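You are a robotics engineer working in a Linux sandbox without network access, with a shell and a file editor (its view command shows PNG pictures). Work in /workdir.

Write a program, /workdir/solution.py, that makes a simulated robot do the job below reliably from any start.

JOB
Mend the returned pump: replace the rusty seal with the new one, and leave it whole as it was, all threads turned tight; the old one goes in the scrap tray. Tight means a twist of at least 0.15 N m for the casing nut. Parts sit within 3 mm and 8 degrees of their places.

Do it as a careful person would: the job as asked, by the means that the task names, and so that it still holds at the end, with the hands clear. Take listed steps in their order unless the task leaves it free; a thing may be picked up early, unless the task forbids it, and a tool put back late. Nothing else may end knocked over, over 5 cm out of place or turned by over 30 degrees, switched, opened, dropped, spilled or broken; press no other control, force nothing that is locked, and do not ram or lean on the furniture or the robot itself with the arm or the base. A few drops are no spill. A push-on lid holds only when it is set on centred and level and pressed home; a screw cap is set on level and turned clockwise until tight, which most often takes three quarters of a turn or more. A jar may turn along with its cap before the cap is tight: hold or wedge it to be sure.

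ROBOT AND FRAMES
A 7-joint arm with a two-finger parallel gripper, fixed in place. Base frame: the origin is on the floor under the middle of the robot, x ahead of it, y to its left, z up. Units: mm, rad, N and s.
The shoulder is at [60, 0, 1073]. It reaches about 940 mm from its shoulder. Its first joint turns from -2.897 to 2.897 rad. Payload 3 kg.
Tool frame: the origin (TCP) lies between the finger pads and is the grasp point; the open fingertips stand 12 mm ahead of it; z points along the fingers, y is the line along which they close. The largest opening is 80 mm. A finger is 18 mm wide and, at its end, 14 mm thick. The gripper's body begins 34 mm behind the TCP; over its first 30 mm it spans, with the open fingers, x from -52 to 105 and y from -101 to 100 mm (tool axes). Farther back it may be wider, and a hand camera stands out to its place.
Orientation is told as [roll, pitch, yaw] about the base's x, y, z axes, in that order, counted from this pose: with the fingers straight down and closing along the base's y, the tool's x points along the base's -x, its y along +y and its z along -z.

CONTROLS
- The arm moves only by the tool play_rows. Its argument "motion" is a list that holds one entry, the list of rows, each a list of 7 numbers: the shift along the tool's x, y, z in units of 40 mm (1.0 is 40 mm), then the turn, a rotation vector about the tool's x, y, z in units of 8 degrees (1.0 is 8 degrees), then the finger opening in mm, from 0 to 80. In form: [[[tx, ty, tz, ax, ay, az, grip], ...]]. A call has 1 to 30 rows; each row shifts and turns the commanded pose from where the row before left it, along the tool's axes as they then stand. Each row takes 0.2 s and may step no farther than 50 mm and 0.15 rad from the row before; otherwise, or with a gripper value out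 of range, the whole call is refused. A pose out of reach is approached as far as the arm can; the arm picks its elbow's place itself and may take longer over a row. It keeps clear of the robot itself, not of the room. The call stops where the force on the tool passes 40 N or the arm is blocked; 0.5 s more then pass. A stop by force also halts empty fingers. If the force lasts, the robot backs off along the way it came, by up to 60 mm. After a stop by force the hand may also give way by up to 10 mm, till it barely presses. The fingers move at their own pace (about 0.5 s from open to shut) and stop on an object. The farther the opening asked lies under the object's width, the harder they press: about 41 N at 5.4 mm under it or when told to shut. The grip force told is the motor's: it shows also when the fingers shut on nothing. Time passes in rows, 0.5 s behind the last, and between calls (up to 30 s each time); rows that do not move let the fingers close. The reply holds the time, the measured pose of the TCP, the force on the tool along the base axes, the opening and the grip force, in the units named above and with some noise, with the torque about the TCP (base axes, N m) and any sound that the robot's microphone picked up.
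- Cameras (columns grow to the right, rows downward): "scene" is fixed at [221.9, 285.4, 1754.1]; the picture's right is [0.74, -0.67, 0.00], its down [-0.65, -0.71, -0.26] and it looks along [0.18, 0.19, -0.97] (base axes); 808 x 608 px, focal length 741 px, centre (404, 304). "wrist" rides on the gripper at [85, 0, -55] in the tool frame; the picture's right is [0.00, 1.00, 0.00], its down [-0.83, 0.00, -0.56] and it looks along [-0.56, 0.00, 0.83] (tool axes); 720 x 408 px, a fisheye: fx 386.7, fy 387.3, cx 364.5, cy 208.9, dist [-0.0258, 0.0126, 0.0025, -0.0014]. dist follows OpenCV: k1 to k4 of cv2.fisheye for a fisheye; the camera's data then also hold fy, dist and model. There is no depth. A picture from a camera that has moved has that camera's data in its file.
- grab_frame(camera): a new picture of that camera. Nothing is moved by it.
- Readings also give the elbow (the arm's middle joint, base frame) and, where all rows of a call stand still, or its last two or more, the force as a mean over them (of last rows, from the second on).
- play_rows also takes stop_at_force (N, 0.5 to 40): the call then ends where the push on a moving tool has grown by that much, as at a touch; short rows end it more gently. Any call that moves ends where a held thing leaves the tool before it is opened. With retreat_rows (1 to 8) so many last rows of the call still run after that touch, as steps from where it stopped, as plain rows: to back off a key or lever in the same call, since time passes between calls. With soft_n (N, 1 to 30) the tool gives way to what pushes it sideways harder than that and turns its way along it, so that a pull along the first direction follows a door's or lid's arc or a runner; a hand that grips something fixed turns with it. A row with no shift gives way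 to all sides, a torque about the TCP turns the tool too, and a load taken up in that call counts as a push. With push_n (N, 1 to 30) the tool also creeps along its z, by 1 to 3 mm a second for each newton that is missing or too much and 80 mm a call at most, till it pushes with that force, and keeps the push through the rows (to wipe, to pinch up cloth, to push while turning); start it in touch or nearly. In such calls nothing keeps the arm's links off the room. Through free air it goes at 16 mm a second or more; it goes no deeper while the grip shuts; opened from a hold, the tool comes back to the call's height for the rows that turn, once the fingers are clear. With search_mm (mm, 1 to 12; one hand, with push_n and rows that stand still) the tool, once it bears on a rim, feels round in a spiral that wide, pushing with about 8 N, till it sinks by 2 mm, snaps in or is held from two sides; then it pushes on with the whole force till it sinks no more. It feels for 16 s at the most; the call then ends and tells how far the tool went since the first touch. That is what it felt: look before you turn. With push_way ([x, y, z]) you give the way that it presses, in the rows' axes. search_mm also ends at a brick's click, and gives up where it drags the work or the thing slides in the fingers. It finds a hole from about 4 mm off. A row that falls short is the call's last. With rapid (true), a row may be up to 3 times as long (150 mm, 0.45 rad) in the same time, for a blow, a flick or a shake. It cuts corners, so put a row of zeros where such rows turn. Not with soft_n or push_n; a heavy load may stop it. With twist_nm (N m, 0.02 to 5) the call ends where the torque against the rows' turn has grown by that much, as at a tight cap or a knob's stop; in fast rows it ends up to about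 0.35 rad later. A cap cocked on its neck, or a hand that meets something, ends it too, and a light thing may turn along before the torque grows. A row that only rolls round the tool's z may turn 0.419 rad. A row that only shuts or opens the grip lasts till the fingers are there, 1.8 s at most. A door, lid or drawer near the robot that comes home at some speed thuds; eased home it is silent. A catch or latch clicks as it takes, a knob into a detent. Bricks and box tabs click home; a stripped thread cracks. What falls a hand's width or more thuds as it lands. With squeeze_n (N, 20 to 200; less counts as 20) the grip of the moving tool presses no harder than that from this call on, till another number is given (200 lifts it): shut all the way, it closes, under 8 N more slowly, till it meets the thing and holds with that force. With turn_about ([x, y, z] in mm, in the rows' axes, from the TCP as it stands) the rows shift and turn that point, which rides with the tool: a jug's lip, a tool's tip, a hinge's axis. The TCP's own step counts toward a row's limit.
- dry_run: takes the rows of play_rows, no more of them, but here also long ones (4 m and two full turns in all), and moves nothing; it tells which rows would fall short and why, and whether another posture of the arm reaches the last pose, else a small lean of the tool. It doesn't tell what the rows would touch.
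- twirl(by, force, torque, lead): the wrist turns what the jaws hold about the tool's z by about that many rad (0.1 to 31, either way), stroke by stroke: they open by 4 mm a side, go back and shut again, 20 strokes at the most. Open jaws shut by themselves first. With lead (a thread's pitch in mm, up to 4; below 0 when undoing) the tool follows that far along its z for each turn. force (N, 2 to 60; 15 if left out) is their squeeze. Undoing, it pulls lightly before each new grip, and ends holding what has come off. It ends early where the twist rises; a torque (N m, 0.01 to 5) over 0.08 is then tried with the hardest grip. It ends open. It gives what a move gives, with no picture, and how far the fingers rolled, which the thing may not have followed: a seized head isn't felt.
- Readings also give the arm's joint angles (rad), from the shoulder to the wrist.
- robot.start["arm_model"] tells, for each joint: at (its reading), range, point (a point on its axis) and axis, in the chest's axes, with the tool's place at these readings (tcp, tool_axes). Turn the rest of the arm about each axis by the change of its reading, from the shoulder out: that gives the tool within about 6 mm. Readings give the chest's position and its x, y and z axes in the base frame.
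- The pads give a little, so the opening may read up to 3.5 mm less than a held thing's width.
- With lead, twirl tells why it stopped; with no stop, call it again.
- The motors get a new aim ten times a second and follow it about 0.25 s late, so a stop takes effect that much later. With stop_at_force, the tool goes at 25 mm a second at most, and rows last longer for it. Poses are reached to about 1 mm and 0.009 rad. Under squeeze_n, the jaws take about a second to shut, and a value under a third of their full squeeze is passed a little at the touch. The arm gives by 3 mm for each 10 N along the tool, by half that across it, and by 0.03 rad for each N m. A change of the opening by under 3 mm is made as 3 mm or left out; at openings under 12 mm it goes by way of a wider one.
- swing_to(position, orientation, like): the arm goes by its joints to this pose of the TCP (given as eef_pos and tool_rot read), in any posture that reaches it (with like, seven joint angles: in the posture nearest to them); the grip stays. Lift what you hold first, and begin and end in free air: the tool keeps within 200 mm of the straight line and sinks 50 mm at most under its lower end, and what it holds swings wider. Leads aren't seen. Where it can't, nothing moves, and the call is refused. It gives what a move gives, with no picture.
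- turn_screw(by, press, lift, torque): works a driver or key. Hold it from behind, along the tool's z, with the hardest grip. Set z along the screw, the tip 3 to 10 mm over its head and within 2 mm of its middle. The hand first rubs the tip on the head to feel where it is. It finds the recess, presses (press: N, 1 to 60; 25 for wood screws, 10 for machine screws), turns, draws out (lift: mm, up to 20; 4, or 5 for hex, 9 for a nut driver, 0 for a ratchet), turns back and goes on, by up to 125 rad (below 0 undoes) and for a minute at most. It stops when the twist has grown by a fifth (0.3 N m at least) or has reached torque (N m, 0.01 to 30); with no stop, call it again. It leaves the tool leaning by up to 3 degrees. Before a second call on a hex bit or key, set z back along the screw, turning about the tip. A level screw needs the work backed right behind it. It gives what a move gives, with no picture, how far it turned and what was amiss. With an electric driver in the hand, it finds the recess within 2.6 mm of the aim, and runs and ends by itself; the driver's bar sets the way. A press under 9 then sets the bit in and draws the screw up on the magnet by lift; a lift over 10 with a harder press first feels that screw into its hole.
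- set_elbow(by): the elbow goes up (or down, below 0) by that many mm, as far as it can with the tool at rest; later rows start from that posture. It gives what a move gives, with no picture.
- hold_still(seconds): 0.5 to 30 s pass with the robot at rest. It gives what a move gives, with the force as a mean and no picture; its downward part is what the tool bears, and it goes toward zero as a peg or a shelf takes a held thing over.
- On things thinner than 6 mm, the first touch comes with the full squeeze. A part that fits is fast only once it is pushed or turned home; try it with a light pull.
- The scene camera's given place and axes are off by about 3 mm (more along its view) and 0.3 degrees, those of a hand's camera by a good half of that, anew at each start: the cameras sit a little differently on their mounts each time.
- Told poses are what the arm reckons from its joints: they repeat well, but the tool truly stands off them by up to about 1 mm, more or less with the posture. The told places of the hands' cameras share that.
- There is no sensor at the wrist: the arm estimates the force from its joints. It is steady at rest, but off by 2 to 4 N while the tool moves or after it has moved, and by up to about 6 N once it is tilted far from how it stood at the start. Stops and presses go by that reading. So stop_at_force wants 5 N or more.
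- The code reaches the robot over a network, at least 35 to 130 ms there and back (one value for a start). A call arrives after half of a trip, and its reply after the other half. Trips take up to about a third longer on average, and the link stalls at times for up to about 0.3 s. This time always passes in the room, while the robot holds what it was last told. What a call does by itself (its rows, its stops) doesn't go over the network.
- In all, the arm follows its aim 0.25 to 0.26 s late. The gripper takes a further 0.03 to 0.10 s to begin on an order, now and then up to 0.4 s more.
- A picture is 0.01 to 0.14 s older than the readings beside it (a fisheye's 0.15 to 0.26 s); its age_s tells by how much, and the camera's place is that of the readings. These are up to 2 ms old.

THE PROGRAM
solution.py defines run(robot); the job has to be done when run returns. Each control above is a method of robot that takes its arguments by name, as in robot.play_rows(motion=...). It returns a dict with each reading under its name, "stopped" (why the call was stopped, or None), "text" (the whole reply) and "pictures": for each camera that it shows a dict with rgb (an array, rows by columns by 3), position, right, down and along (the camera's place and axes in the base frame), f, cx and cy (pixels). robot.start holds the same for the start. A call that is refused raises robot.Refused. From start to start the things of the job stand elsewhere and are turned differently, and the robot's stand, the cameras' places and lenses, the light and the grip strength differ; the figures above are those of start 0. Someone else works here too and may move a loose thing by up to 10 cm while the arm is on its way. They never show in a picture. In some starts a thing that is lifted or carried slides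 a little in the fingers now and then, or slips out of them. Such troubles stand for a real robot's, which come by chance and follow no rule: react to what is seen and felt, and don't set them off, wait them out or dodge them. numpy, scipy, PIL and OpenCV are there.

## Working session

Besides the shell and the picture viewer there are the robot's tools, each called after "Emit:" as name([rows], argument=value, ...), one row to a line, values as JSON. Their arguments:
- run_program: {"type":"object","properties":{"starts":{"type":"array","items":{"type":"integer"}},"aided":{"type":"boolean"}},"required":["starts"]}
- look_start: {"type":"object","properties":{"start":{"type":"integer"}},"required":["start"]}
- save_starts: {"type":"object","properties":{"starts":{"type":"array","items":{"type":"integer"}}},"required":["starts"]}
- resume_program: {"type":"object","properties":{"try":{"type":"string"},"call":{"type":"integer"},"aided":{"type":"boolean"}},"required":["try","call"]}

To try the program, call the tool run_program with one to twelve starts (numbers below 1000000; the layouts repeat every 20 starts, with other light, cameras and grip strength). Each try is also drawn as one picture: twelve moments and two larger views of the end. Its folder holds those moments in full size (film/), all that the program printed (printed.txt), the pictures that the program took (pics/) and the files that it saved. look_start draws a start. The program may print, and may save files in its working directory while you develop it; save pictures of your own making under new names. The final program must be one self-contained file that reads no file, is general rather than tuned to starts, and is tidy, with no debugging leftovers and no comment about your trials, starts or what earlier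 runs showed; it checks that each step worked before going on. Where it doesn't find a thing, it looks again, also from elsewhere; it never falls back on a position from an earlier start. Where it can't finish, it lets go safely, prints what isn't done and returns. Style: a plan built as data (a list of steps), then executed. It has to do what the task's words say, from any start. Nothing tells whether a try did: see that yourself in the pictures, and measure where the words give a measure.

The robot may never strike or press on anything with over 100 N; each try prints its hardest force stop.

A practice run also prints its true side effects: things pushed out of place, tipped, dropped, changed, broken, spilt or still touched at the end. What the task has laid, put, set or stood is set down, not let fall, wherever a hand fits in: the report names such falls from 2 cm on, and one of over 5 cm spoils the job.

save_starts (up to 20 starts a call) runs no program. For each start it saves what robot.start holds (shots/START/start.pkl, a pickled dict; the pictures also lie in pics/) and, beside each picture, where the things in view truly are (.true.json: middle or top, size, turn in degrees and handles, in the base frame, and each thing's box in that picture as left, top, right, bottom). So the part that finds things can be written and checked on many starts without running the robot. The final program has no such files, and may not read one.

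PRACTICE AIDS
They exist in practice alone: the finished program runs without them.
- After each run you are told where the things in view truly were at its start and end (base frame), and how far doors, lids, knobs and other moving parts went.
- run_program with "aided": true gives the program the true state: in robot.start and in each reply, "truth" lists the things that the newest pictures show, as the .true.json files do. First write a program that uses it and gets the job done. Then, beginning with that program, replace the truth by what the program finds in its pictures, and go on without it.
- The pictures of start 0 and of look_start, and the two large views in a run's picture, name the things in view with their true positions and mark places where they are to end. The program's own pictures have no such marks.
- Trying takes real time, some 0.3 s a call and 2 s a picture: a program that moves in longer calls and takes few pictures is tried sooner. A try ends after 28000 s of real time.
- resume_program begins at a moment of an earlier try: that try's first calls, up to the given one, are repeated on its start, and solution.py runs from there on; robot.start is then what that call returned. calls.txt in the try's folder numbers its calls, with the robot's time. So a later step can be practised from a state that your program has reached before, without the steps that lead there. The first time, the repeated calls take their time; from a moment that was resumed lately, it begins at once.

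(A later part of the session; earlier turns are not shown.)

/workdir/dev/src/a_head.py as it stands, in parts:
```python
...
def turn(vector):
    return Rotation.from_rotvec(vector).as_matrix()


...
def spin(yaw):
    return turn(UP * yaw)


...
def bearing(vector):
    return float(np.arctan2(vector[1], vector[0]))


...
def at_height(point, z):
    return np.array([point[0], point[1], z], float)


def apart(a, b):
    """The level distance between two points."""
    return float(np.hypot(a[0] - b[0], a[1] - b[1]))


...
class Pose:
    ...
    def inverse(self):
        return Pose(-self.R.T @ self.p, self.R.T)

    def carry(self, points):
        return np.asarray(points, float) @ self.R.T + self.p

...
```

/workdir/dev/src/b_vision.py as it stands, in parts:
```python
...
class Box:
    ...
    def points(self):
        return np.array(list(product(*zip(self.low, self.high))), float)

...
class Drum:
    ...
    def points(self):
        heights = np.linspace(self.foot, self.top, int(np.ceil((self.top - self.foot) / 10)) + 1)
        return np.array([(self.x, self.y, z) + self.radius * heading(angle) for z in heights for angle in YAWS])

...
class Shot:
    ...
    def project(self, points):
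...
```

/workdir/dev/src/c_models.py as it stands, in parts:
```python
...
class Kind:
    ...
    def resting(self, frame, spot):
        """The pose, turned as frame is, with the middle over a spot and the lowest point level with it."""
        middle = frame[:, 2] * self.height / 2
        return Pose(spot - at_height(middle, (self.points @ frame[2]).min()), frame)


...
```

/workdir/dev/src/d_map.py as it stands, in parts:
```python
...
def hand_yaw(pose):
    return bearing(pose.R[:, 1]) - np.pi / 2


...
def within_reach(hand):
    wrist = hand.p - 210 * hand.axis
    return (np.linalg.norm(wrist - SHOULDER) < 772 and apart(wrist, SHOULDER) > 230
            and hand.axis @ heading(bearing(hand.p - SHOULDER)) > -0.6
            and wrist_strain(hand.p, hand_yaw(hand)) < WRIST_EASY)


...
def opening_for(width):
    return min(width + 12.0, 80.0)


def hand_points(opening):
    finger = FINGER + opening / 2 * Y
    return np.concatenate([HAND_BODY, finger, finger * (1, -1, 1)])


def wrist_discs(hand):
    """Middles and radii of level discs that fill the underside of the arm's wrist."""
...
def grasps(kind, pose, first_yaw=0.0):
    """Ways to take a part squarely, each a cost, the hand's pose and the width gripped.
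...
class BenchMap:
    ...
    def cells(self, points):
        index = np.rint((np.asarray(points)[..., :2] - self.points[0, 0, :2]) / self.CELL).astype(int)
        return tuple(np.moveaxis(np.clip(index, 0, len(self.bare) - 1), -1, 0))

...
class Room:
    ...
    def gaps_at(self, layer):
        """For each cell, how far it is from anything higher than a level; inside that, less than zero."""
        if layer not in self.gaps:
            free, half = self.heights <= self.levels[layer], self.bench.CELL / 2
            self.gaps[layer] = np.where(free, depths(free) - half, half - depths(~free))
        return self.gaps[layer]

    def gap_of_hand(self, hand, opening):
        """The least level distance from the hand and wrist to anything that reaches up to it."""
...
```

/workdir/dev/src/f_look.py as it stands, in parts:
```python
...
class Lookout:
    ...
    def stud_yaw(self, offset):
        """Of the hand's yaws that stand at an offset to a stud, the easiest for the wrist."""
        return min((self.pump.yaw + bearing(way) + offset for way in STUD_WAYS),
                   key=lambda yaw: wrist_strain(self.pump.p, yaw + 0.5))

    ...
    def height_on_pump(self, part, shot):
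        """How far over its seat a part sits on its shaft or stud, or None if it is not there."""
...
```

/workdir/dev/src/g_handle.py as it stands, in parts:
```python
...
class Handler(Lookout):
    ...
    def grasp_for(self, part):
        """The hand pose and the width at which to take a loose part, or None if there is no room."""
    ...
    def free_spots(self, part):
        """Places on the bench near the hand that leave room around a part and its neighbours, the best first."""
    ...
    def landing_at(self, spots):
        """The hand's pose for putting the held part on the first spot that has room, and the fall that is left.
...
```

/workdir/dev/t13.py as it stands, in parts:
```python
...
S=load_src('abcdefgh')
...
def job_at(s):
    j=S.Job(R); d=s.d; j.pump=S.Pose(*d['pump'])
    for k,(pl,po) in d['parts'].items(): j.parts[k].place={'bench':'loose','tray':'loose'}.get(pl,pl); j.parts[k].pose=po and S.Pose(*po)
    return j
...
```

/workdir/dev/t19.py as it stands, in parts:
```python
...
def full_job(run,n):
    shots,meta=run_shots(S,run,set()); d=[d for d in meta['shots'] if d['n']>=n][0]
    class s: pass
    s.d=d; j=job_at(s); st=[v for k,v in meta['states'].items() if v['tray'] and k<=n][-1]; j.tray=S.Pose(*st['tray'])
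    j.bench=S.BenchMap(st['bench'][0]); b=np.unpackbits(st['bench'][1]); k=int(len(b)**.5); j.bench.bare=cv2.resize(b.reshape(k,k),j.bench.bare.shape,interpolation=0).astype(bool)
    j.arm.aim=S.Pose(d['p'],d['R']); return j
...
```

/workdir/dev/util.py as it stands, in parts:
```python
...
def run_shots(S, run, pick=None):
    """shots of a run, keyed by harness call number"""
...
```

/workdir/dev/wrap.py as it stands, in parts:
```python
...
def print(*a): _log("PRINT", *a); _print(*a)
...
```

```bash
cd /workdir/dev && cat wrap.py build.py t18.py t19.py; cat sh.sh drops.py; ls runs 2>/dev/null | tail -3; ls ../ ; ls ../runs | tail -30
```

```text
# ===================== development harness (not part of the final program)
import pickle as _pk, time as _time, copy as _copy, traceback as _tb
_LOG = open("log.txt", "w")
_S = dict(n=0, truth=None, shots=[], job=None, t0=_time.time())
_NAMES = {"nut": "casing nut", "cover": "casing cover", "clip": "impeller clip", "impeller": "vaned impeller"}
def _log(*a): _LOG.write(" ".join(str(x) for x in a) + "\n"); _LOG.flush()
def _r(v, d=1): return str(np.round(np.asarray(v, float), d).tolist()).replace(" ", "")
def _tr(names):
    return " ".join(f"{t['name']}:{_r(t['centre'],0)}/y{t['yaw']:.0f}/t{t.get('tilt')}" for t in (_S['truth'] or []) if t['name'] in names).replace(".0", "")
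def _tname(part): return _NAMES.get(part.name.split()[0], part.name)
class _Spy:
    def __init__(s, robot): s._r = robot; s.start = robot.start; s.Refused = robot.Refused; _S['truth'] = robot.start.get('truth')
    def __getattr__(s, name):
        def call(**kw):
            r = getattr(s._r, name)(**kw); _S['n'] += 1
            if r.get('truth'): _S['truth'] = r['truth']
            if name == 'grab_frame': return r
            opts = {k: v for k, v in kw.items() if k != 'motion'}
            extra = [l for l in r['text'].split('\n') if any(w in l for w in ('heard', 'went', 'twist', 'fingers', 'short'))]
            if name != 'hold_still':
                _log(f"  #{_S['n']} {'rows%d' % len(kw['motion'][0]) if 'motion' in kw else name} {opts or ''} t{r['t']} p{_r(r['eef_pos'])} a{_r(np.array(r['eef_pos'])-_S['job'].arm.aim.p)} r{_r(r['tool_rot'],3)} F{_r(r['force'])} m{r['moment'][2]} w{r['grip_width']}/{r['grip_force']} q{_r(np.array(r['joint angles'])[[0,2,6]],2)} e{r['elbow'][2]:.0f}",
                     ('STOP ' + r['stopped'][:70 if 'limit' not in r['stopped'] else 300]) if r['stopped'] else '', extra or '')
            return r
        return call
_look = Arm.look
def _look2(self, camera="wrist"):
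    s = _look(self, camera); s.n = _S['n']; job = _S['job']
    _S['shots'].append(dict(n=s.n, camera=camera, meta={k: v for k, v in s.picture.items() if k != 'rgb'}, p=self.pose.p, R=self.pose.R, grip=self.width, truth=_S['truth'], step=_S.get('step'),
        mount=self.mount.copy(), pump=None if job.pump is None else (job.pump.p, job.pump.R), parts={k: (p.place, None if p.pose is None else (p.pose.p, p.pose.R)) for k, p in job.parts.items()}))
    return s
Arm.look = _look2
_fit = fit
def fit(shots, model, pose, play, *a, **k):
    out, met = _fit(shots, model, pose, play, *a, **k)
    _log(f"  FIT {_tb.extract_stack()[-2].name} pics{[getattr(s,'n',0) for s in shots]} p{_r(out.p,2)} d{_r(out.p-pose.p,2)} yaw{np.degrees(out.yaw):.2f} tilt{np.degrees(out.tilt):.1f} met{met:.2f}", _r(k['mount'], 4) if 'mount' in k else '')
    return out, met
def _trace(name):
    f = getattr(Job, name)
    def g(self, *a, **k):
        part = next((x for x in a if isinstance(x, Part)), self.held)
        res = None
        try:
            res = f(self, *a, **k); return res
        finally:
            if part is not None: _log(f" <{name}{'=%.2f' % res if isinstance(res, (float, bool, np.bool_)) else ''} {part.name} {part.place} {'' if part.pose is None else _r(part.pose.p,2)+' tilt%.1f'%np.degrees(np.pi-part.pose.tilt if part.place=='hand' else part.pose.tilt)} | {_tr((_tname(part),'returned pump'))}")
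    setattr(Job, name, g)
for _n in ('examine', 'identify', 'measure_held', 'take', 'release', 'press_home', 'line_up', 'height_on_pump', 'find'): _trace(_n)
import random as _random
_D = dict(left=None, z=0, count=0)
_take0, _play0 = Job.take, Arm.play
def _take(self, part, pose, width):
    _take0(self, part, pose, width)
    if 'rng' not in _D: _D['rng'] = _random.Random(hash((round(float(self.pump.p[0]), 3), SLIPS)))
    rng = _D['rng']; chance = SLIPS if not ONLY else SLIPS * any(o in part.name for o in ONLY.split(','))
    hot = rng.random() < chance * 0.5 ** _D.get(_S['step'], 0)
    _D.update(left=rng.randint(1, 26) if hot else None, z=self.arm.pose.p[2], name=part.name)
def _play(self, rows, **options):
    if _D['left'] is None or self.least_width is None or options: return _play0(self, rows, **options)
    pose = self.aim
    for k, row in enumerate(rows):
        pose = pose @ Pose(np.array(row[:3]) * SHIFT_UNIT, turn(np.array(row[3:6]) * TURN_UNIT))
        if pose.p[2] > _D['z'] + 20: _D['left'] -= 1
        if _D['left'] <= 0: break
    else:
        if pose.p[2] > _D['z'] + 20: _D['left'] -= 3
        return _play0(self, rows)
    _D['left'] = None; _D[_S['step']] = _D.get(_S['step'], 0) + 1
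    tail = [list(r) for r in rows[k:k + 3]] + [[0] * 7 for _ in range(max(0, k + 3 - len(rows)))]
    for r in tail: r[6] = min(self.width + 7, 80)
    _log(f"INJECT {_D['name']} at {_r(pose.p - _S['job'].pump.p, 0)}")
    return _play0(self, list(rows[max(0,k-24):k]) + tail + [[0] * 7])
Job.take, Arm.play = _take, _play
_carry = carry_out
def carry_out(job, step):
    _S['job'] = job; _S['step'] = step
    _log(f"STEP {step} call {_S['n']} real {_time.time()-_S['t0']:.0f}")
    _S.setdefault('states', {})[_S['n']] = _copy.deepcopy(dict(step=step, pump=job.pump and (job.pump.p, job.pump.R), tray=job.tray and (job.tray.p, job.tray.R), mount=job.arm.mount, opening=job.arm.opening, least=job.arm.least_width,
        held=job.held and job.held.name, bench=job.bench and (job.bench.points[192, 192], np.packbits(job.bench.bare)), parts={k: (p.place, None if p.pose is None else (p.pose.p, p.pose.R)) for k, p in job.parts.items()}))
    try: return _carry(job, step)
    finally: _pk.dump(dict(shots=_S['shots'], states=_S['states']), open("meta.pkl", "wb"))
_print = print
def print(*a): _log("PRINT", *a); _print(*a)
_run = run
def _restore(job, st):
    job.pump = st['pump'] and Pose(*st['pump']); job.tray = st['tray'] and Pose(*st['tray']); job.arm.mount[:] = st['mount']; job.arm.opening = st['opening']; job.arm.least_width = st['least']
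    if st['bench']:
        job.bench = BenchMap(st['bench'][0]); b = np.unpackbits(st['bench'][1]); k = int(len(b) ** 0.5); job.bench.bare = cv2.resize(b.reshape(k, k), job.bench.bare.shape, interpolation=cv2.INTER_NEAREST).astype(bool)
    for k, (place, pose) in st['parts'].items(): job.parts[k].place, job.parts[k].pose = place, pose and Pose(*pose)
    job.held = st['held'] and job.parts[st['held']]
def run(robot):
    robot = _Spy(robot)
    try:
        if RESUME is None:
            if LAST is not None: del PLAN[LAST:]
            return _run(robot)
        import base64, zlib
        n, st = _pk.loads(zlib.decompress(base64.b64decode(RESUME))); _S['n'] = n
        job = Job(robot); _restore(job, st); _S['job'] = job
        if 'experiment' in globals(): return experiment(job)
        for step in PLAN[PLAN.index(st['step']):LAST]:
            if not carry_out(job, step): print("Not done", step); return
    finally:
        _log("END", _S['n'], f"real {_time.time()-_S['t0']:.0f}", _tr(('casing nut', 'casing cover', 'impeller clip', 'vaned impeller', 'new seal', 'rusty seal', 'returned pump', 'scrap tray')))
        _pk.dump(dict(shots=_S['shots'], states=_S.get('states')), open("meta.pkl", "wb"))
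"""build.py [final | last=N | resume=runs/X@call | extra=file]"""
import sys, glob, pickle, base64, zlib, ast
o=dict(a.split('=') if '=' in a else (a,1) for a in sys.argv[1:])
src=''.join(open(f).read() for f in sorted(glob.glob('/workdir/dev/src/*.py')))
if 'final' not in o:
    res=None
    if 'resume' in o:
        d,n=o['resume'].split('@'); st=pickle.load(open(f'/workdir/{d}/meta.pkl','rb'))['states']
        res=base64.b64encode(zlib.compress(pickle.dumps((int(n),st[int(n)])))).decode()
    src+=open('/workdir/dev/wrap.py').read()+f"\nRESUME={res!r}\nLAST={o.get('last')}\nSLIPS={o.get('slips',0)}\nONLY={o.get('only')!r}\n"
    if 'extra' in o: src+=open(o['extra']).read()
ast.parse(src); open('/workdir/solution.py','w').write(src); print(len(src.split('\n')),'lines')
"""offline: lying_pose on all identify events"""
from t13 import *
import re,time
NM={"nut": "casing nut", "cover": "casing cover", "clip": "impeller clip", "impeller": "vaned impeller"}
def events(pat):
    for f in sorted(glob.glob(f'/workdir/runs/{pat}/log.txt')):
        L=open(f).read().split('\n'); seen=set()
        for i,l in enumerate(L):
            if l.startswith(' <identify') and 'FIT lying_pose' in L[i-1]:
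                name=re.match(r' <identify\S* (nut \d|rusty seal|new seal|\w+)',l).group(1)
                pics=eval(re.search(r'pics(\[.*?\])',L[i-1]).group(1)); p=np.array(eval(re.search(r' p(\[.*?\])',L[i-1]).group(1)))
                yield f.split('/')[-2],name,pics,p,'=1' in l.split()[0]
if __name__=='__main__':
  only=sys.argv[2].split(',') if len(sys.argv)>2 else None
  done=set(); rng=np.random.default_rng(0)
  for run,name,pics,p,ok in events(sys.argv[1]):
    if only and not any(o in name for o in only) or not pics: continue
    shots,meta=run_shots(S,run,set(pics)); shots=[shots[n] for n in pics]
    T=[t for s in shots for t in (s.truth or []) if t['name']==NM.get(name.split()[0],name)]
    j=job_at(shots[0]); kind=j.parts[name].kind; j.parts[name].place='lost'
    st=[v for v in meta['states'].values() if v['tray']]; j.tray=S.Pose(*st[-1]['tray'])
    perched=S.apart(p,j.pump.p)<48
    t=min(T,key=lambda t:S.apart(t['centre'],p)) if T else None
    there=t is not None and S.apart(t['centre'],j.pump.p if perched else p)<(45 if perched else 30) and (t['centre'][2]>820)==perched
    key=(run,name,tuple(np.round(np.array(t['centre'])/4)) if there else (perched,ok))
    if key in done or name=='new seal' and pics[0]<50 or 'FAST' in os.environ and perched and pics[0]>720: continue
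    done.add(key)
    spot=j.pump.p if perched else np.array(t['centre'])+rng.normal(size=3)*4 if there else p
    for s in shots: s.in_front=j.things()
    t0=time.time(); pose,met=S.lying_pose(shots,kind,j.floor_at(spot),perched); mid=pose.carry(kind.height/2*S.UP)
    def cov(s):
        pts=pose.carry(kind.core); v=s.shows(pts)
        return f"{S.fit([s],kind.model,pose,(0.01,0,0,0,0,0),reaches=(1.5,))[1]:.2f}/"+(f"{s.sample(s.masks[kind.colours[0]],pts[None])[0][v].mean():.2f}" if v.sum()>10 else '-')
    print(*map(cov,shots),run[:3],run[9:],name,pics[0],'PERCH'*perched,f"met{met:.2f} tilt{np.degrees(pose.tilt):.0f}",'overlaps'*bool(j.overlaps(kind,pose)),'YES' if S.believable(shots,kind,pose,met) else 'no',f"| true t{t.get('tilt')} err{np.round(mid-t['centre']).astype(int)}" if there else '| ABSENT',f'{time.time()-t0:.0f}s',flush=True)
"""offline: grasp_for / landing at saved moments: run:call:part"""
from t13 import *
import time
def full_job(run,n):
    shots,meta=run_shots(S,run,set()); d=[d for d in meta['shots'] if d['n']>=n][0]
    class s: pass
    s.d=d; j=job_at(s); st=[v for k,v in meta['states'].items() if v['tray'] and k<=n][-1]; j.tray=S.Pose(*st['tray'])
    j.bench=S.BenchMap(st['bench'][0]); b=np.unpackbits(st['bench'][1]); k=int(len(b)**.5); j.bench.bare=cv2.resize(b.reshape(k,k),j.bench.bare.shape,interpolation=0).astype(bool)
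    j.arm.aim=S.Pose(d['p'],d['R']); return j
def show(j,name):
    p=j.parts[name]; t0=time.time(); g=j.grasp_for(p)
    if g is None: print(name,'NO ROOM'); return
    h,w=g; print(name,np.round(p.pose.p),f'tilt{np.degrees(p.pose.tilt):.0f} -> hand',np.round(h.p),f'yaw{S.hand_yaw(h):.2f} lean{np.pi-h.tilt:.2f} w{w:.0f} gap{j.room(p).gap_of_hand(h,S.opening_for(w)):.1f} {time.time()-t0:.1f}s')
    j.arm.aim=h; j.held=p; p.place='hand'; p.pose=h.inverse()@p.pose; j.arm.state=dict(j.arm.state,grip_width=w); t0=time.time()
    spots=[j.floor_at(j.tray.carry((x,y,0))) for x,y in S.product((0,15,-15,30,-30),(0,12,-12))] if name=='rusty seal' else j.free_spots(p)
    l,fall=j.landing_at(spots); print('   landing',np.round(l.p),f'lean{np.pi-l.tilt:.2f} part tilt{np.degrees((l@p.pose).tilt):.0f} fall{fall:.1f} {time.time()-t0:.1f}s')
if __name__=='__main__':
    for run,n,name,pose in (('028_start14',235,'rusty seal',S.Pose(np.array([538,717,740.]))),('028_start19',347,'rusty seal',S.Pose(np.array([547,402,740.]))),('028_start18',180,'nut 3',None),('028_start10',150,'rusty seal',0)):
        j=full_job(run,n)
        if pose==0: pose=S.Pose(S.at_height(j.pump.p+np.array([-150,0,0]),740))
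        if pose: j.parts[name].pose=pose
        j.parts[name].place='loose'; show(j,name)
    for run,pics,perched,spot in (('028_start0',(240,),False,(534,453,0)),('028_start12',(396,),True,0),('028_start12',(596,),True,0)):
        j=full_job(run,pics[0]); shots,meta=run_shots(S,run,set(range(pics[0],pics[0]+9))); shots=list(shots.values())[:2]
        for s in shots: s.in_front=[(j.pump_model(),j.pump)]
        pose,met=S.lying_pose(shots,S.IMPELLER,j.floor_at(j.pump.p if perched else np.array(spot,float)),perched); print(met,S.believable(shots,S.IMPELLER,pose,met))
        j.parts['impeller'].pose=pose; j.parts['impeller'].place='loose'; show(j,'impeller')
#!/bin/bash
# sh.sh run from-pattern [lines]
awk -v p="$2" 'index($0,p){f=1} f' /workdir/runs/$1/log.txt | head -${3:-60} | sed -e "s/{'stop_at_force': \([0-9.]*\)}/S\1/" -e 's/STOP stopped in row \([0-9]*\): the force on the tool changed by as much as was.*/STOP\1/' -e 's/ returned pump:[^ ]*//' -e 's/ q\[[^]]*\]//' -e 's/ t[0-9.]* p/ p/' | cut -c1-${4:-170}
import sys,glob,re
for f in sorted(glob.glob(f'/workdir/runs/{sys.argv[1]}*/log.txt')):
    L=open(f).read().split('\n'); print('==',f.split('/')[-2])
    for i,l in enumerate(L):
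        if 'slipped' in l:
            inj=[x for x in L[max(0,i-5):i] if x.startswith('INJECT')]
            n=0
            for m in L[i+1:]:
                if m.startswith(' <identify'): n+=1
                if m.startswith(' <find') or m.startswith('STEP'): break
            m=re.sub(r' returned pump:\S*','',m); m=re.sub(r'(casing nut|casing cover|impeller clip|vaned impeller|new seal|rusty seal):','',m)
            call=[x for x in L[:i] if x.startswith('  #')][-1].split()[0]
            print(call,l[6:].split(':')[0],inj[0].split(' at ')[1] if inj else 'REAL',f'n{n}',m[6:135])
dev
pics
runs
shots
solution.py
start0
026_start15
026_start17
027_start0
027_start1
027_start10
027_start11
027_start2
027_start3
027_start4
027_start5
027_start6
027_start7
027_start8
027_start9
028_start0
028_start10
028_start12
028_start13
028_start14
028_start16
028_start18
028_start19
029_start0
029_start10
029_start12
029_start14
029_start16
029_start18
029_start19
029_start6
```

```bash
cd /workdir/dev && cat t13.py | head -30; cat > t21.py <<'EOF'
from t19 import *
j=full_job('028_start14',235)
p=j.parts['rusty seal']; p.pose=S.Pose(np.array([538,717,740.])); p.place='loose'
print('pump',j.pump.p,'tray',j.tray.p,j.tray.yaw)
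room=j.room(without=p); kind=p.kind; fy=j.stud_yaw(np.pi)
for opts in (S.grasps,S.cramped_grasps):
    rows=[]
    for cost,hand,width in opts(kind,p.pose,fy):
        if not S.within_reach(hand): continue
        g=room.gap_of_hand(hand,S.opening_for(width))
        mid,rad=S.wrist_discs(hand)
        rows.append((g,cost,np.round(hand.p),round(S.hand_yaw(hand),2),round(np.pi-hand.tilt,2),round(mid[:,2].min())))
    rows.sort(key=lambda r:-r[0]); print(opts.__name__,len(rows)); [print('  ',r) for r in rows[:6]]
EOF
python3 t21.py
```

```text
from util import *
import collections
S=load_src('abcdefgh')
class R: start=dict(grip_width=80,eef_pos=[0,0,0],tool_rot=[0,0,0])
def job_at(s):
    j=S.Job(R); d=s.d; j.pump=S.Pose(*d['pump'])
    for k,(pl,po) in d['parts'].items(): j.parts[k].place={'bench':'loose','tray':'loose'}.get(pl,pl); j.parts[k].pose=po and S.Pose(*po)
    return j
if __name__=='__main__':
  D=collections.defaultdict(list)
  for run in sorted(glob.glob('/workdir/runs/02[67]_*')):
    run=os.path.basename(run); meta=pickle.load(open(f'/workdir/runs/{run}/meta.pkl','rb'))
    first={}
    for d in meta['shots']:
        if d['step'][0] in('take_off','scrap') and 'nut' not in d['step'][1]: first.setdefault(d['step'][1],d['n'])
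    shots,_=run_shots(S,run,set(first.values()))
    order=['cover','clip','impeller','rusty seal']
    for name,n in first.items():
        s=shots[n]; j=job_at(s); j.measure_pump(s); j.look_at_pump=lambda yaw:s
        rec=[]; f=S.fit
        def g(*a,**k):
            r=f(*a,**k); rec.append(r); return r
        S.fit=g
        j.height_on_pump(j.parts[name],0); p,met=rec[-1]; D[name].append((p.p[2]-j.level-j.parts[name].kind.seat,met))
        k=order.index(name)
        if k>0:
            prev=j.parts[order[k-1]]; j.height_on_pump(prev,0); p,met=rec[-1]; D['absent '+prev.name].append((p.p[2]-j.level-prev.kind.seat,met))
        S.fit=f
  for k,v in D.items():
    v=np.array(v); print(k,'h',np.round(v[:,0],1).tolist(),'\n   met',np.round(v[:,1],2).tolist())
pump [416.62517868 501.69685785 740.47191058] tray [489.10067749 648.45391846 740.        ] 2.7946474783669575
grasps 38
   (np.float64(-2.285533905029297), np.float64(128.40291245960503), array([532., 716., 756.]), -2.9, 0.85, 770)
   (np.float64(-2.285533905029297), 134.8, array([532., 716., 759.]), -2.9, 0.85, 773)
   (np.float64(-2.285533905029297), np.float64(168.62154260973472), array([531., 715., 764.]), -2.9, 1.0, 754)
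   (np.float64(-2.285533905029297), np.float64(168.62154260973472), array([531., 715., 764.]), -2.9, 1.0, 754)
   (np.float64(-18.93871307373047), 76.0, array([535., 714., 758.]), 0.77, 0.5, 836)
   (np.float64(-18.93871307373047), 83.0, array([535., 714., 761.]), 0.77, 0.5, 840)
cramped_grasps 48
   (np.float64(-2.285533905029297), np.float64(5.300728114901256), array([532., 716., 756.]), -2.9, 0.85, 770)
   (np.float64(-2.285533905029297), np.float64(7.800728114901256), array([527., 714., 756.]), -2.9, 0.85, 770)
   (np.float64(-2.285533905029297), np.float64(10.330385652433677), array([531., 715., 764.]), -2.9, 1.0, 754)
   (np.float64(-2.285533905029297), np.float64(12.830385652433677), array([536., 717., 764.]), -2.9, 1.0, 754)
   (np.float64(-18.93871307373047), np.float64(3.112580047499648), array([535., 714., 756.]), 0.77, 0.5, 835)
   (np.float64(-19.72153091430664), np.float64(5.612580047499648), array([532., 711., 756.]), 0.77, 0.5, 835)
```

```bash
cd /workdir/dev && timeout 560 python3 t18.py 029_start12 cover 2>&1 | tail -20
```

```text
0.11/0.04 0.25/0.07 029 12 cover 170  met0.16 tilt93  no | ABSENT 9s
0.36/0.41 0.61/0.50 029 12 cover 238 PERCH met0.51 tilt0  YES | true t0 err[-8 -8  1] 13s
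0.91/- 0.55/0.94 029 12 cover 414 PERCH met0.57 tilt0  YES | true t0 err[-8 -8  0] 8s
0.53/0.51 0.47/0.55 029 12 cover 427 PERCH met0.52 tilt0  YES | true t0 err[-8 -9  0] 23s
0.46/0.82 0.45/0.71 029 12 cover 474  met0.47 tilt0  YES | true t0 err[ -2 -12   0] 8s
0.26/0.59 0.32/0.52 029 12 cover 897  met0.34 tilt0  YES | true t0 err[ -1 -12   0] 8s
```

```bash
cd /workdir/dev && cat >> t21.py <<'EOF'
def limiting(room,hand,opening):
    middles,radii=S.wrist_discs(hand); points=np.concatenate([middles,hand.carry(S.hand_points(opening))]); radii=np.pad(radii,(0,len(points)-len(radii)))
    layers=np.maximum(np.searchsorted(room.levels,points[:,2]-room.floor-1.0)-1,0); r,c=room.bench.cells(points)
    g=np.array([room.gaps_at(l)[a,b] for l,a,b in zip(layers,r,c)])-radii
    for k in np.argsort(g)[:4]: print('   ',k,round(g[k],1),np.round(points[k]),np.round(hand.inverse().carry(points[k])))
for cost,hand,width in S.grasps(kind,p.pose,fy):
    if S.within_reach(hand) and room.gap_of_hand(hand,S.opening_for(width))>-20:
        print(round(S.hand_yaw(hand),2),round(np.pi-hand.tilt,2)); limiting(room,hand,S.opening_for(width))
EOF
python3 t21.py | tail -32 | head -32
```

```text
   (np.float64(-18.93871307373047), np.float64(3.112580047499648), array([535., 714., 756.]), 0.77, 0.5, 835)
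   (np.float64(-19.72153091430664), np.float64(5.612580047499648), array([532., 711., 756.]), 0.77, 0.5, 835)
0.77 0.5
    8 -18.9 [428. 574. 887.] [  91.  -26. -197.]
    10 -13.8 [488. 539. 872.] [  82.  -93. -175.]
    7 -5.9 [428. 574. 862.] [ 103.  -26. -175.]
    878 -2.3 [550. 677. 763.] [ 11. -37. -12.]
0.77 0.5
    8 -18.9 [428. 574. 890.] [  91.  -26. -197.]
    10 -13.8 [488. 539. 875.] [  82.  -93. -175.]
    7 -5.9 [428. 574. 865.] [ 103.  -26. -175.]
    878 -2.3 [550. 677. 766.] [ 11. -37. -12.]
-2.9 0.85
    394 -2.3 [482. 703. 763.] [-29.   0. -44.]
    808 -2.3 [513. 692. 763.] [-11.  18. -23.]
    356 -1.2 [464. 710. 746.] [-52. -11. -44.]
    817 -1.2 [530. 686. 764.] [  0.  28. -12.]
-2.9 0.85
    394 -2.3 [482. 703. 767.] [-29.   0. -44.]
    808 -2.3 [513. 692. 766.] [-11.  18. -23.]
    788 -1.2 [533. 682. 754.] [-9. 32. -2.]
    817 -1.2 [530. 686. 767.] [ -0.  28. -12.]
-2.9 1.0
    359 -2.3 [437. 692. 765.] [-52.  -0. -82.]
    808 -2.3 [511. 691. 767.] [-11.  18. -23.]
    376 -1.2 [474. 701. 754.] [-40.   0. -44.]
    102 -1.2 [474. 701. 765.] [-31.   0. -50.]
-2.9 1.0
    359 -2.3 [437. 692. 765.] [-52.  -0. -82.]
    808 -2.3 [511. 691. 767.] [-11.  18. -23.]
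    376 -1.2 [474. 701. 754.] [-40.   0. -44.]
    102 -1.2 [474. 701. 765.] [-31.   0. -50.]
```

```bash
cd /workdir/dev && cat > t22.py <<'EOF'
"""offline: can every rest pose be righted in the open, and how near the pump"""
from t19 import *
import sys
j=full_job('029_start6',300)
for p in j.parts.values():
    if p.place in('loose','hand'): p.place='lost'
rng=np.random.default_rng(1)
for name in ('nut 1','clip','new seal','rusty seal','impeller','cover'):
    p=j.parts[name]; kind=p.kind
    for tilt,roll in (kind.rests if name!='impeller' else [(0,0),(np.pi,0),(0.6,0),(2.5,0)]):
        out=[]
        pose=kind.resting(S.spin(rng.uniform(0,6.28))@S.turn(tilt*S.Y)@S.spin(roll),S.at_height(j.pump.p+np.array([-170,20,0]),j.level))
        for it in range(6):
            p.place,p.pose=('loose',pose); g=j.grasp_for(p)
            if g is None: out.append('NOROOM'); break
            h,w=g; j.arm.aim=h; j.held=p; p.place='hand'; p.pose=h.inverse()@pose; j.arm.state=dict(j.arm.state,grip_width=w)
            out.append(f't{np.degrees(pose.tilt):.0f} lean{np.pi-h.tilt:.2f} w{w:.0f}')
            if p.pose.tilt>np.pi-0.08 and S.apart(p.pose.p,np.zeros(3))<3 or name=='rusty seal': break
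            l,fall=j.landing_at(j.free_spots(p)); q=l@p.pose; out.append(f'-> t{np.degrees(q.tilt):.0f} f{fall:.0f};')
            if q.tilt<kind.steady: pose=S.Pose(S.at_height(q.p,j.level),S.spin(q.yaw))
            else: pose=kind.resting(S.spin(S.bearing(q.axis))@S.turn(np.pi/2*S.Y)@S.spin(np.pi/3),S.at_height(q.carry(kind.height/2*S.UP),j.level))
        j.held=None; p.place='lost'
        print(name,*out,flush=True)
EOF
time python3 t22.py
```

```text
nut 1 t0 lean0.55 w22 -> t0 f0; t0 lean0.00 w22
nut 1 t90 lean0.55 w22 -> t24 f5; t0 lean0.00 w22
nut 1 t180 lean0.55 w22 -> t117 f0; t90 lean0.85 w22 -> t13 f0; t0 lean0.00 w22
clip t0 lean0.55 w18 -> t0 f0; t0 lean0.00 w18
clip t90 lean0.55 w11 -> t90 f0; t90 lean0.85 w18 -> t18 f0; t0 lean0.00 w18
clip t180 lean0.55 w18 -> t117 f0; t90 lean0.85 w18 -> t18 f0; t0 lean0.00 w18
new seal t0 lean0.55 w25 -> t0 f0; t0 lean0.00 w25
new seal t90 lean0.55 w25 -> t90 f0; t90 lean0.00 w25 -> t38 f0; t0 lean0.00 w25
new seal t180 lean0.55 w25 -> t117 f0; t90 lean0.85 w25 -> t13 f0; t0 lean0.00 w25
rusty seal t0 lean0.55 w25
rusty seal t90 lean0.55 w14
impeller t0 lean0.20 w56 -> t0 f0; t0 lean0.00 w56
impeller t180 lean0.55 w56 -> t108 f1; t90 lean0.00 w56 -> t36 f0; t0 lean0.00 w56
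impeller NOROOM
impeller NOROOM
cover t0 lean0.20 w26 -> t0 f0; t0 lean0.00 w26
cover NOROOM
cover t180 lean0.20 w68 -> t91 f0; t90 lean0.35 w68 -> t90 f0; t90 lean1.00 w26 -> t1 f0; t0 lean0.00 w26
cover NOROOM
cover NOROOM
cover NOROOM
cover NOROOM
real	0m22.020s
user	0m23.962s
sys	0m1.327s
```

```bash
cd /workdir/dev && sed -i 's/S.at_height(j.pump.p+np.array(\[-170,20,0\]),j.level))/j.free_spots(p)[0])/' t22.py && python3 t22.py; python3 - <<'EOF'
from t19 import *
j=full_job('029_start6',300); print(j.pump.p,j.tray.p)
EOF
```

```text
nut 1 t0 lean0.00 w22
nut 1 t90 lean0.50 w22 -> t16 f0; t0 lean0.00 w22
nut 1 t180 lean0.50 w22 -> t100 f0; t90 lean0.85 w22 -> t13 f0; t0 lean0.00 w22
clip t0 lean0.00 w18
clip t90 lean0.00 w18 -> t33 f8; t0 lean0.00 w18
clip t180 lean0.85 w18 -> t100 f1; t90 lean0.85 w18 -> t18 f0; t0 lean0.00 w18
new seal t0 lean0.00 w25
new seal t90 lean0.00 w25 -> t38 f0; t0 lean0.00 w25
new seal t180 lean0.50 w25 -> t100 f0; t90 lean0.85 w25 -> t13 f0; t0 lean0.00 w25
rusty seal t0 lean0.00 w25
rusty seal t90 lean0.00 w25
impeller t0 lean0.00 w56
impeller t180 lean0.35 w56 -> t97 f0; t90 lean1.00 w56 -> t10 f0; t0 lean0.00 w56
impeller t34 lean0.55 w56
impeller t143 lean0.20 w56 -> t69 f0; t0 lean0.00 w56
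cover t0 lean0.00 w26
cover t90 lean0.35 w68 -> t90 f0; t90 lean1.00 w26 -> t1 f0; t0 lean0.00 w26
cover t180 lean1.00 w68 -> t91 f0; t90 lean1.00 w26 -> t1 f0; t0 lean0.00 w26
cover t139 lean0.35 w68 -> t91 f0; t90 lean1.00 w26 -> t1 f0; t0 lean0.00 w26
cover t154 lean0.70 w68 -> t91 f0; t90 lean1.00 w26 -> t1 f0; t0 lean0.00 w26
cover t154 lean0.50 w68 -> t91 f0; t90 lean0.35 w68 -> t90 f0; t90 lean1.00 w26 -> t1 f0; t0 lean0.00 w26
cover t154 lean0.70 w68 -> t91 f0; t90 lean1.00 w26 -> t1 f0; t0 lean0.00 w26
[549.68247328 -40.69083674 740.67570183] [ 660.27648926 -240.87741089  740.        ]
```

```bash
cd /workdir/dev && grep -n "INJECT\|PRINT\|<height_on\|STEP" ../runs/029_start0/log.txt | cut -c1-190 | tail -32; grep -n "FIT height_on" ../runs/029_start0/log.txt | tail -12 | cut -c1-150
```

```text
128:STEP ('take_off', 'cover') call 128 real 492
133: <height_on_pump=-0.60 cover pump  | casing cover:[390,475,862]/y-44/t0 returned pump:[382,467,818]/y-44/t0
144:INJECT cover at [-130.0,207.0,190.0]
146:PRINT take_off cover: the part slipped out of the fingers
262:STEP ('take_off', 'clip') call 186 real 615
266: <height_on_pump=-0.21 clip pump  | impeller clip:[382,467,862]/y-44/t0 returned pump:[382,467,818]/y-44/t0
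276:INJECT clip at [2.0,9.0,200.0]
278:PRINT take_off clip: the part slipped out of the fingers
282: <height_on_pump clip lost [388.48,491.61,926.4] tilt0.3 | returned pump:[382,467,818]/y-44/t0
298:STEP ('take_off', 'impeller') call 216 real 653
303: <height_on_pump=-0.22 impeller pump  | vaned impeller:[382,467,850]/y-44/t0 returned pump:[382,467,818]/y-44/t0
320:STEP ('scrap', 'rusty seal') call 234 real 674
326: <height_on_pump=-0.30 rusty seal pump  | rusty seal:[382,467,838]/y-44/t0 returned pump:[382,467,818]/y-44/t0
335:INJECT rusty seal at [0.0,0.0,181.0]
337:PRINT scrap rusty seal: the part slipped out of the fingers
341: <height_on_pump rusty seal lost [383.16,465.95,920.7] tilt0.6 | rusty seal:[383,467,868]/y-44/t9 returned pump:[382,467,818]/y-44/t0
428: <height_on_pump rusty seal lost [368.87,514.62,758.38] tilt90.4 | rusty seal:[383,467,868]/y-44/t9 returned pump:[382,467,818]/y-44/t0
447:PRINT scrap rusty seal: there is no room for the hand at the rusty seal
452: <height_on_pump rusty seal lost [374.04,499.45,755.02] tilt86.1 | rusty seal:[383,467,868]/y-44/t9 returned pump:[382,467,818]/y-44/t0
468:PRINT scrap rusty seal: there is no room for the hand at the rusty seal
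471: <height_on_pump rusty seal lost [381.04,515.25,754.48] tilt89.1 | rusty seal:[383,467,868]/y-44/t9 returned pump:[382,467,818]/y-44/t0
486:PRINT scrap rusty seal: there is no room for the hand at the rusty seal
489: <height_on_pump rusty seal lost [365.62,513.12,758.61] tilt90.8 | rusty seal:[383,467,868]/y-44/t9 returned pump:[382,467,818]/y-44/t0
504:PRINT scrap rusty seal: there is no room for the hand at the rusty seal
507: <height_on_pump rusty seal lost [378.45,514.93,754.67] tilt88.8 | rusty seal:[383,467,868]/y-44/t9 returned pump:[382,467,818]/y-44/t0
523:PRINT scrap rusty seal: there is no room for the hand at the rusty seal
526: <height_on_pump rusty seal lost [360.19,509.99,756.17] tilt85.5 | rusty seal:[383,467,868]/y-44/t9 returned pump:[382,467,818]/y-44/t0
541:PRINT scrap rusty seal: there is no room for the hand at the rusty seal
544: <height_on_pump rusty seal lost [358.26,509.78,757.59] tilt84.1 | rusty seal:[383,467,868]/y-44/t9 returned pump:[382,467,818]/y-44/t0
559:PRINT scrap rusty seal: there is no room for the hand at the rusty seal
560:STEP ('recover',) call 479 real 1018
561:PRINT Not done: scrap rusty seal; fit_on_shaft new seal; fit_on_shaft impeller; fit_on_shaft clip; fit_cover cover; screw_on nut 1; screw_on nut 2; screw_on nut 3; withdraw
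265:  FIT height_on_pump pics[189] p[382.44,466.24,855.79] d[-0.01,0.05,-0.11] yaw45.86 tilt0.0 met0.89 
281:  FIT height_on_pump pics[202] p[382.51,466.23,855.97] d[0.06,0.04,0.07] yaw45.86 tilt0.0 met0.28 
302:  FIT height_on_pump pics[220] p[382.48,466.12,844.78] d[0.0,0.05,0.18] yaw45.75 tilt0.0 met0.67 
325:  FIT height_on_pump pics[241] p[382.67,466.0,830.7] d[-0.0,-0.01,0.1] yaw45.85 tilt0.0 met0.47 
340:  FIT height_on_pump pics[253] p[383.42,466.26,851.32] d[0.75,0.25,-0.58] yaw45.85 tilt0.0 met0.25 
427:  FIT height_on_pump pics[363] p[382.86,465.98,852.66] d[0.19,-0.03,-0.44] yaw45.85 tilt0.0 met0.20 
451:  FIT height_on_pump pics[384] p[383.56,466.34,851.07] d[0.89,0.33,-0.53] yaw45.85 tilt0.0 met0.19 
470:  FIT height_on_pump pics[401] p[383.33,466.34,850.48] d[0.66,0.33,0.08] yaw45.85 tilt0.0 met0.29 
488:  FIT height_on_pump pics[417] p[383.15,466.29,851.06] d[0.48,0.28,0.06] yaw45.85 tilt0.0 met0.29 
506:  FIT height_on_pump pics[433] p[383.24,466.35,850.67] d[0.57,0.34,0.28] yaw45.85 tilt0.0 met0.28 
525:  FIT height_on_pump pics[450] p[383.32,466.4,850.48] d[0.65,0.39,0.38] yaw45.85 tilt0.0 met0.27 
543:  FIT height_on_pump pics[466] p[382.7,465.88,850.62] d[0.03,-0.13,-0.68] yaw45.85 tilt0.0 met0.24 
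```

```bash
cd /workdir/dev && cat > t23.py <<'EOF'
from t19 import *
run='029_start0'
ns=(253,363,384,401,417)
shots,meta=run_shots(S,run,set(ns))
for n in ns:
    s=shots[n]; j=job_at(s); p=j.parts['rusty seal']; p.place='lost'
    rec=[]; f=S.fit
    def g(*a,**k):
        r=f(*a,**k); rec.append(r); return r
    S.fit=g; h=j.height_on_pump(p,s); S.fit=f
    print(n,h,[(np.round(r[0].p,1).tolist(),round(np.degrees(r[0].tilt)),round(r[1],2)) for r in rec])
s=shots[253]; im=np.asarray(s.picture['rgb']).astype(np.uint8); c=s.project(np.array([383,467,868.])).astype(int)
cv2.imwrite('o.png',cv2.resize(im[max(c[1]-90,0):c[1]+90,c[0]-120:c[0]+120,::-1],None,fx=3,fy=3,interpolation=cv2.INTER_CUBIC))
EOF
python3 t23.py
```

```text
253 19.83927777525014 [([383.4, 466.3, 851.3], 0, 0.25), ([382.5, 465.5, 850.8], 7, 0.38)]
363 21.646637163405785 [([382.9, 466.0, 852.7], 0, 0.2), ([382.4, 465.9, 852.6], 8, 0.37)]
384 19.52969226704772 [([383.6, 466.3, 851.1], 0, 0.19), ([382.8, 465.5, 850.5], 7, 0.38)]
401 18.870268010393943 [([383.3, 466.3, 850.5], 0, 0.29), ([382.2, 465.6, 849.9], 8, 0.39)]
417 19.202972075329058 [([383.2, 466.3, 851.1], 0, 0.29), ([382.1, 465.4, 850.2], 8, 0.4)]
```

View /workdir/dev/o.png

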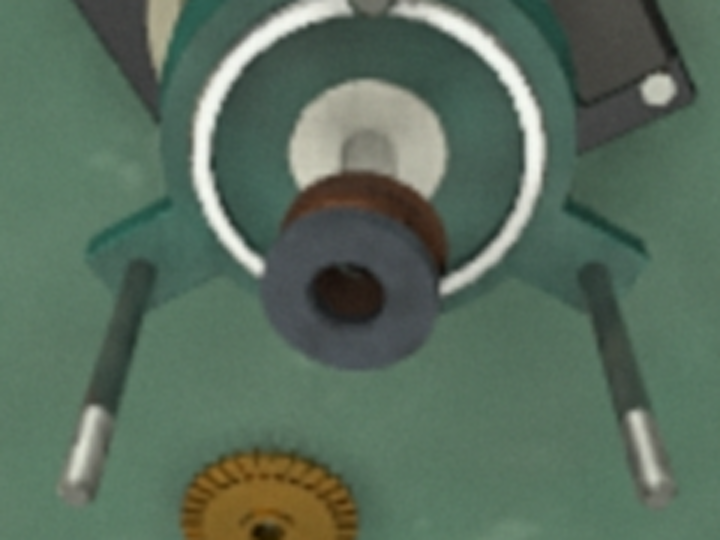

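```bash
cd /workdir && cp -r dev/src dev/src_030 && python3 dev/build.py slips=0.35
```

```text
1719 lines
```

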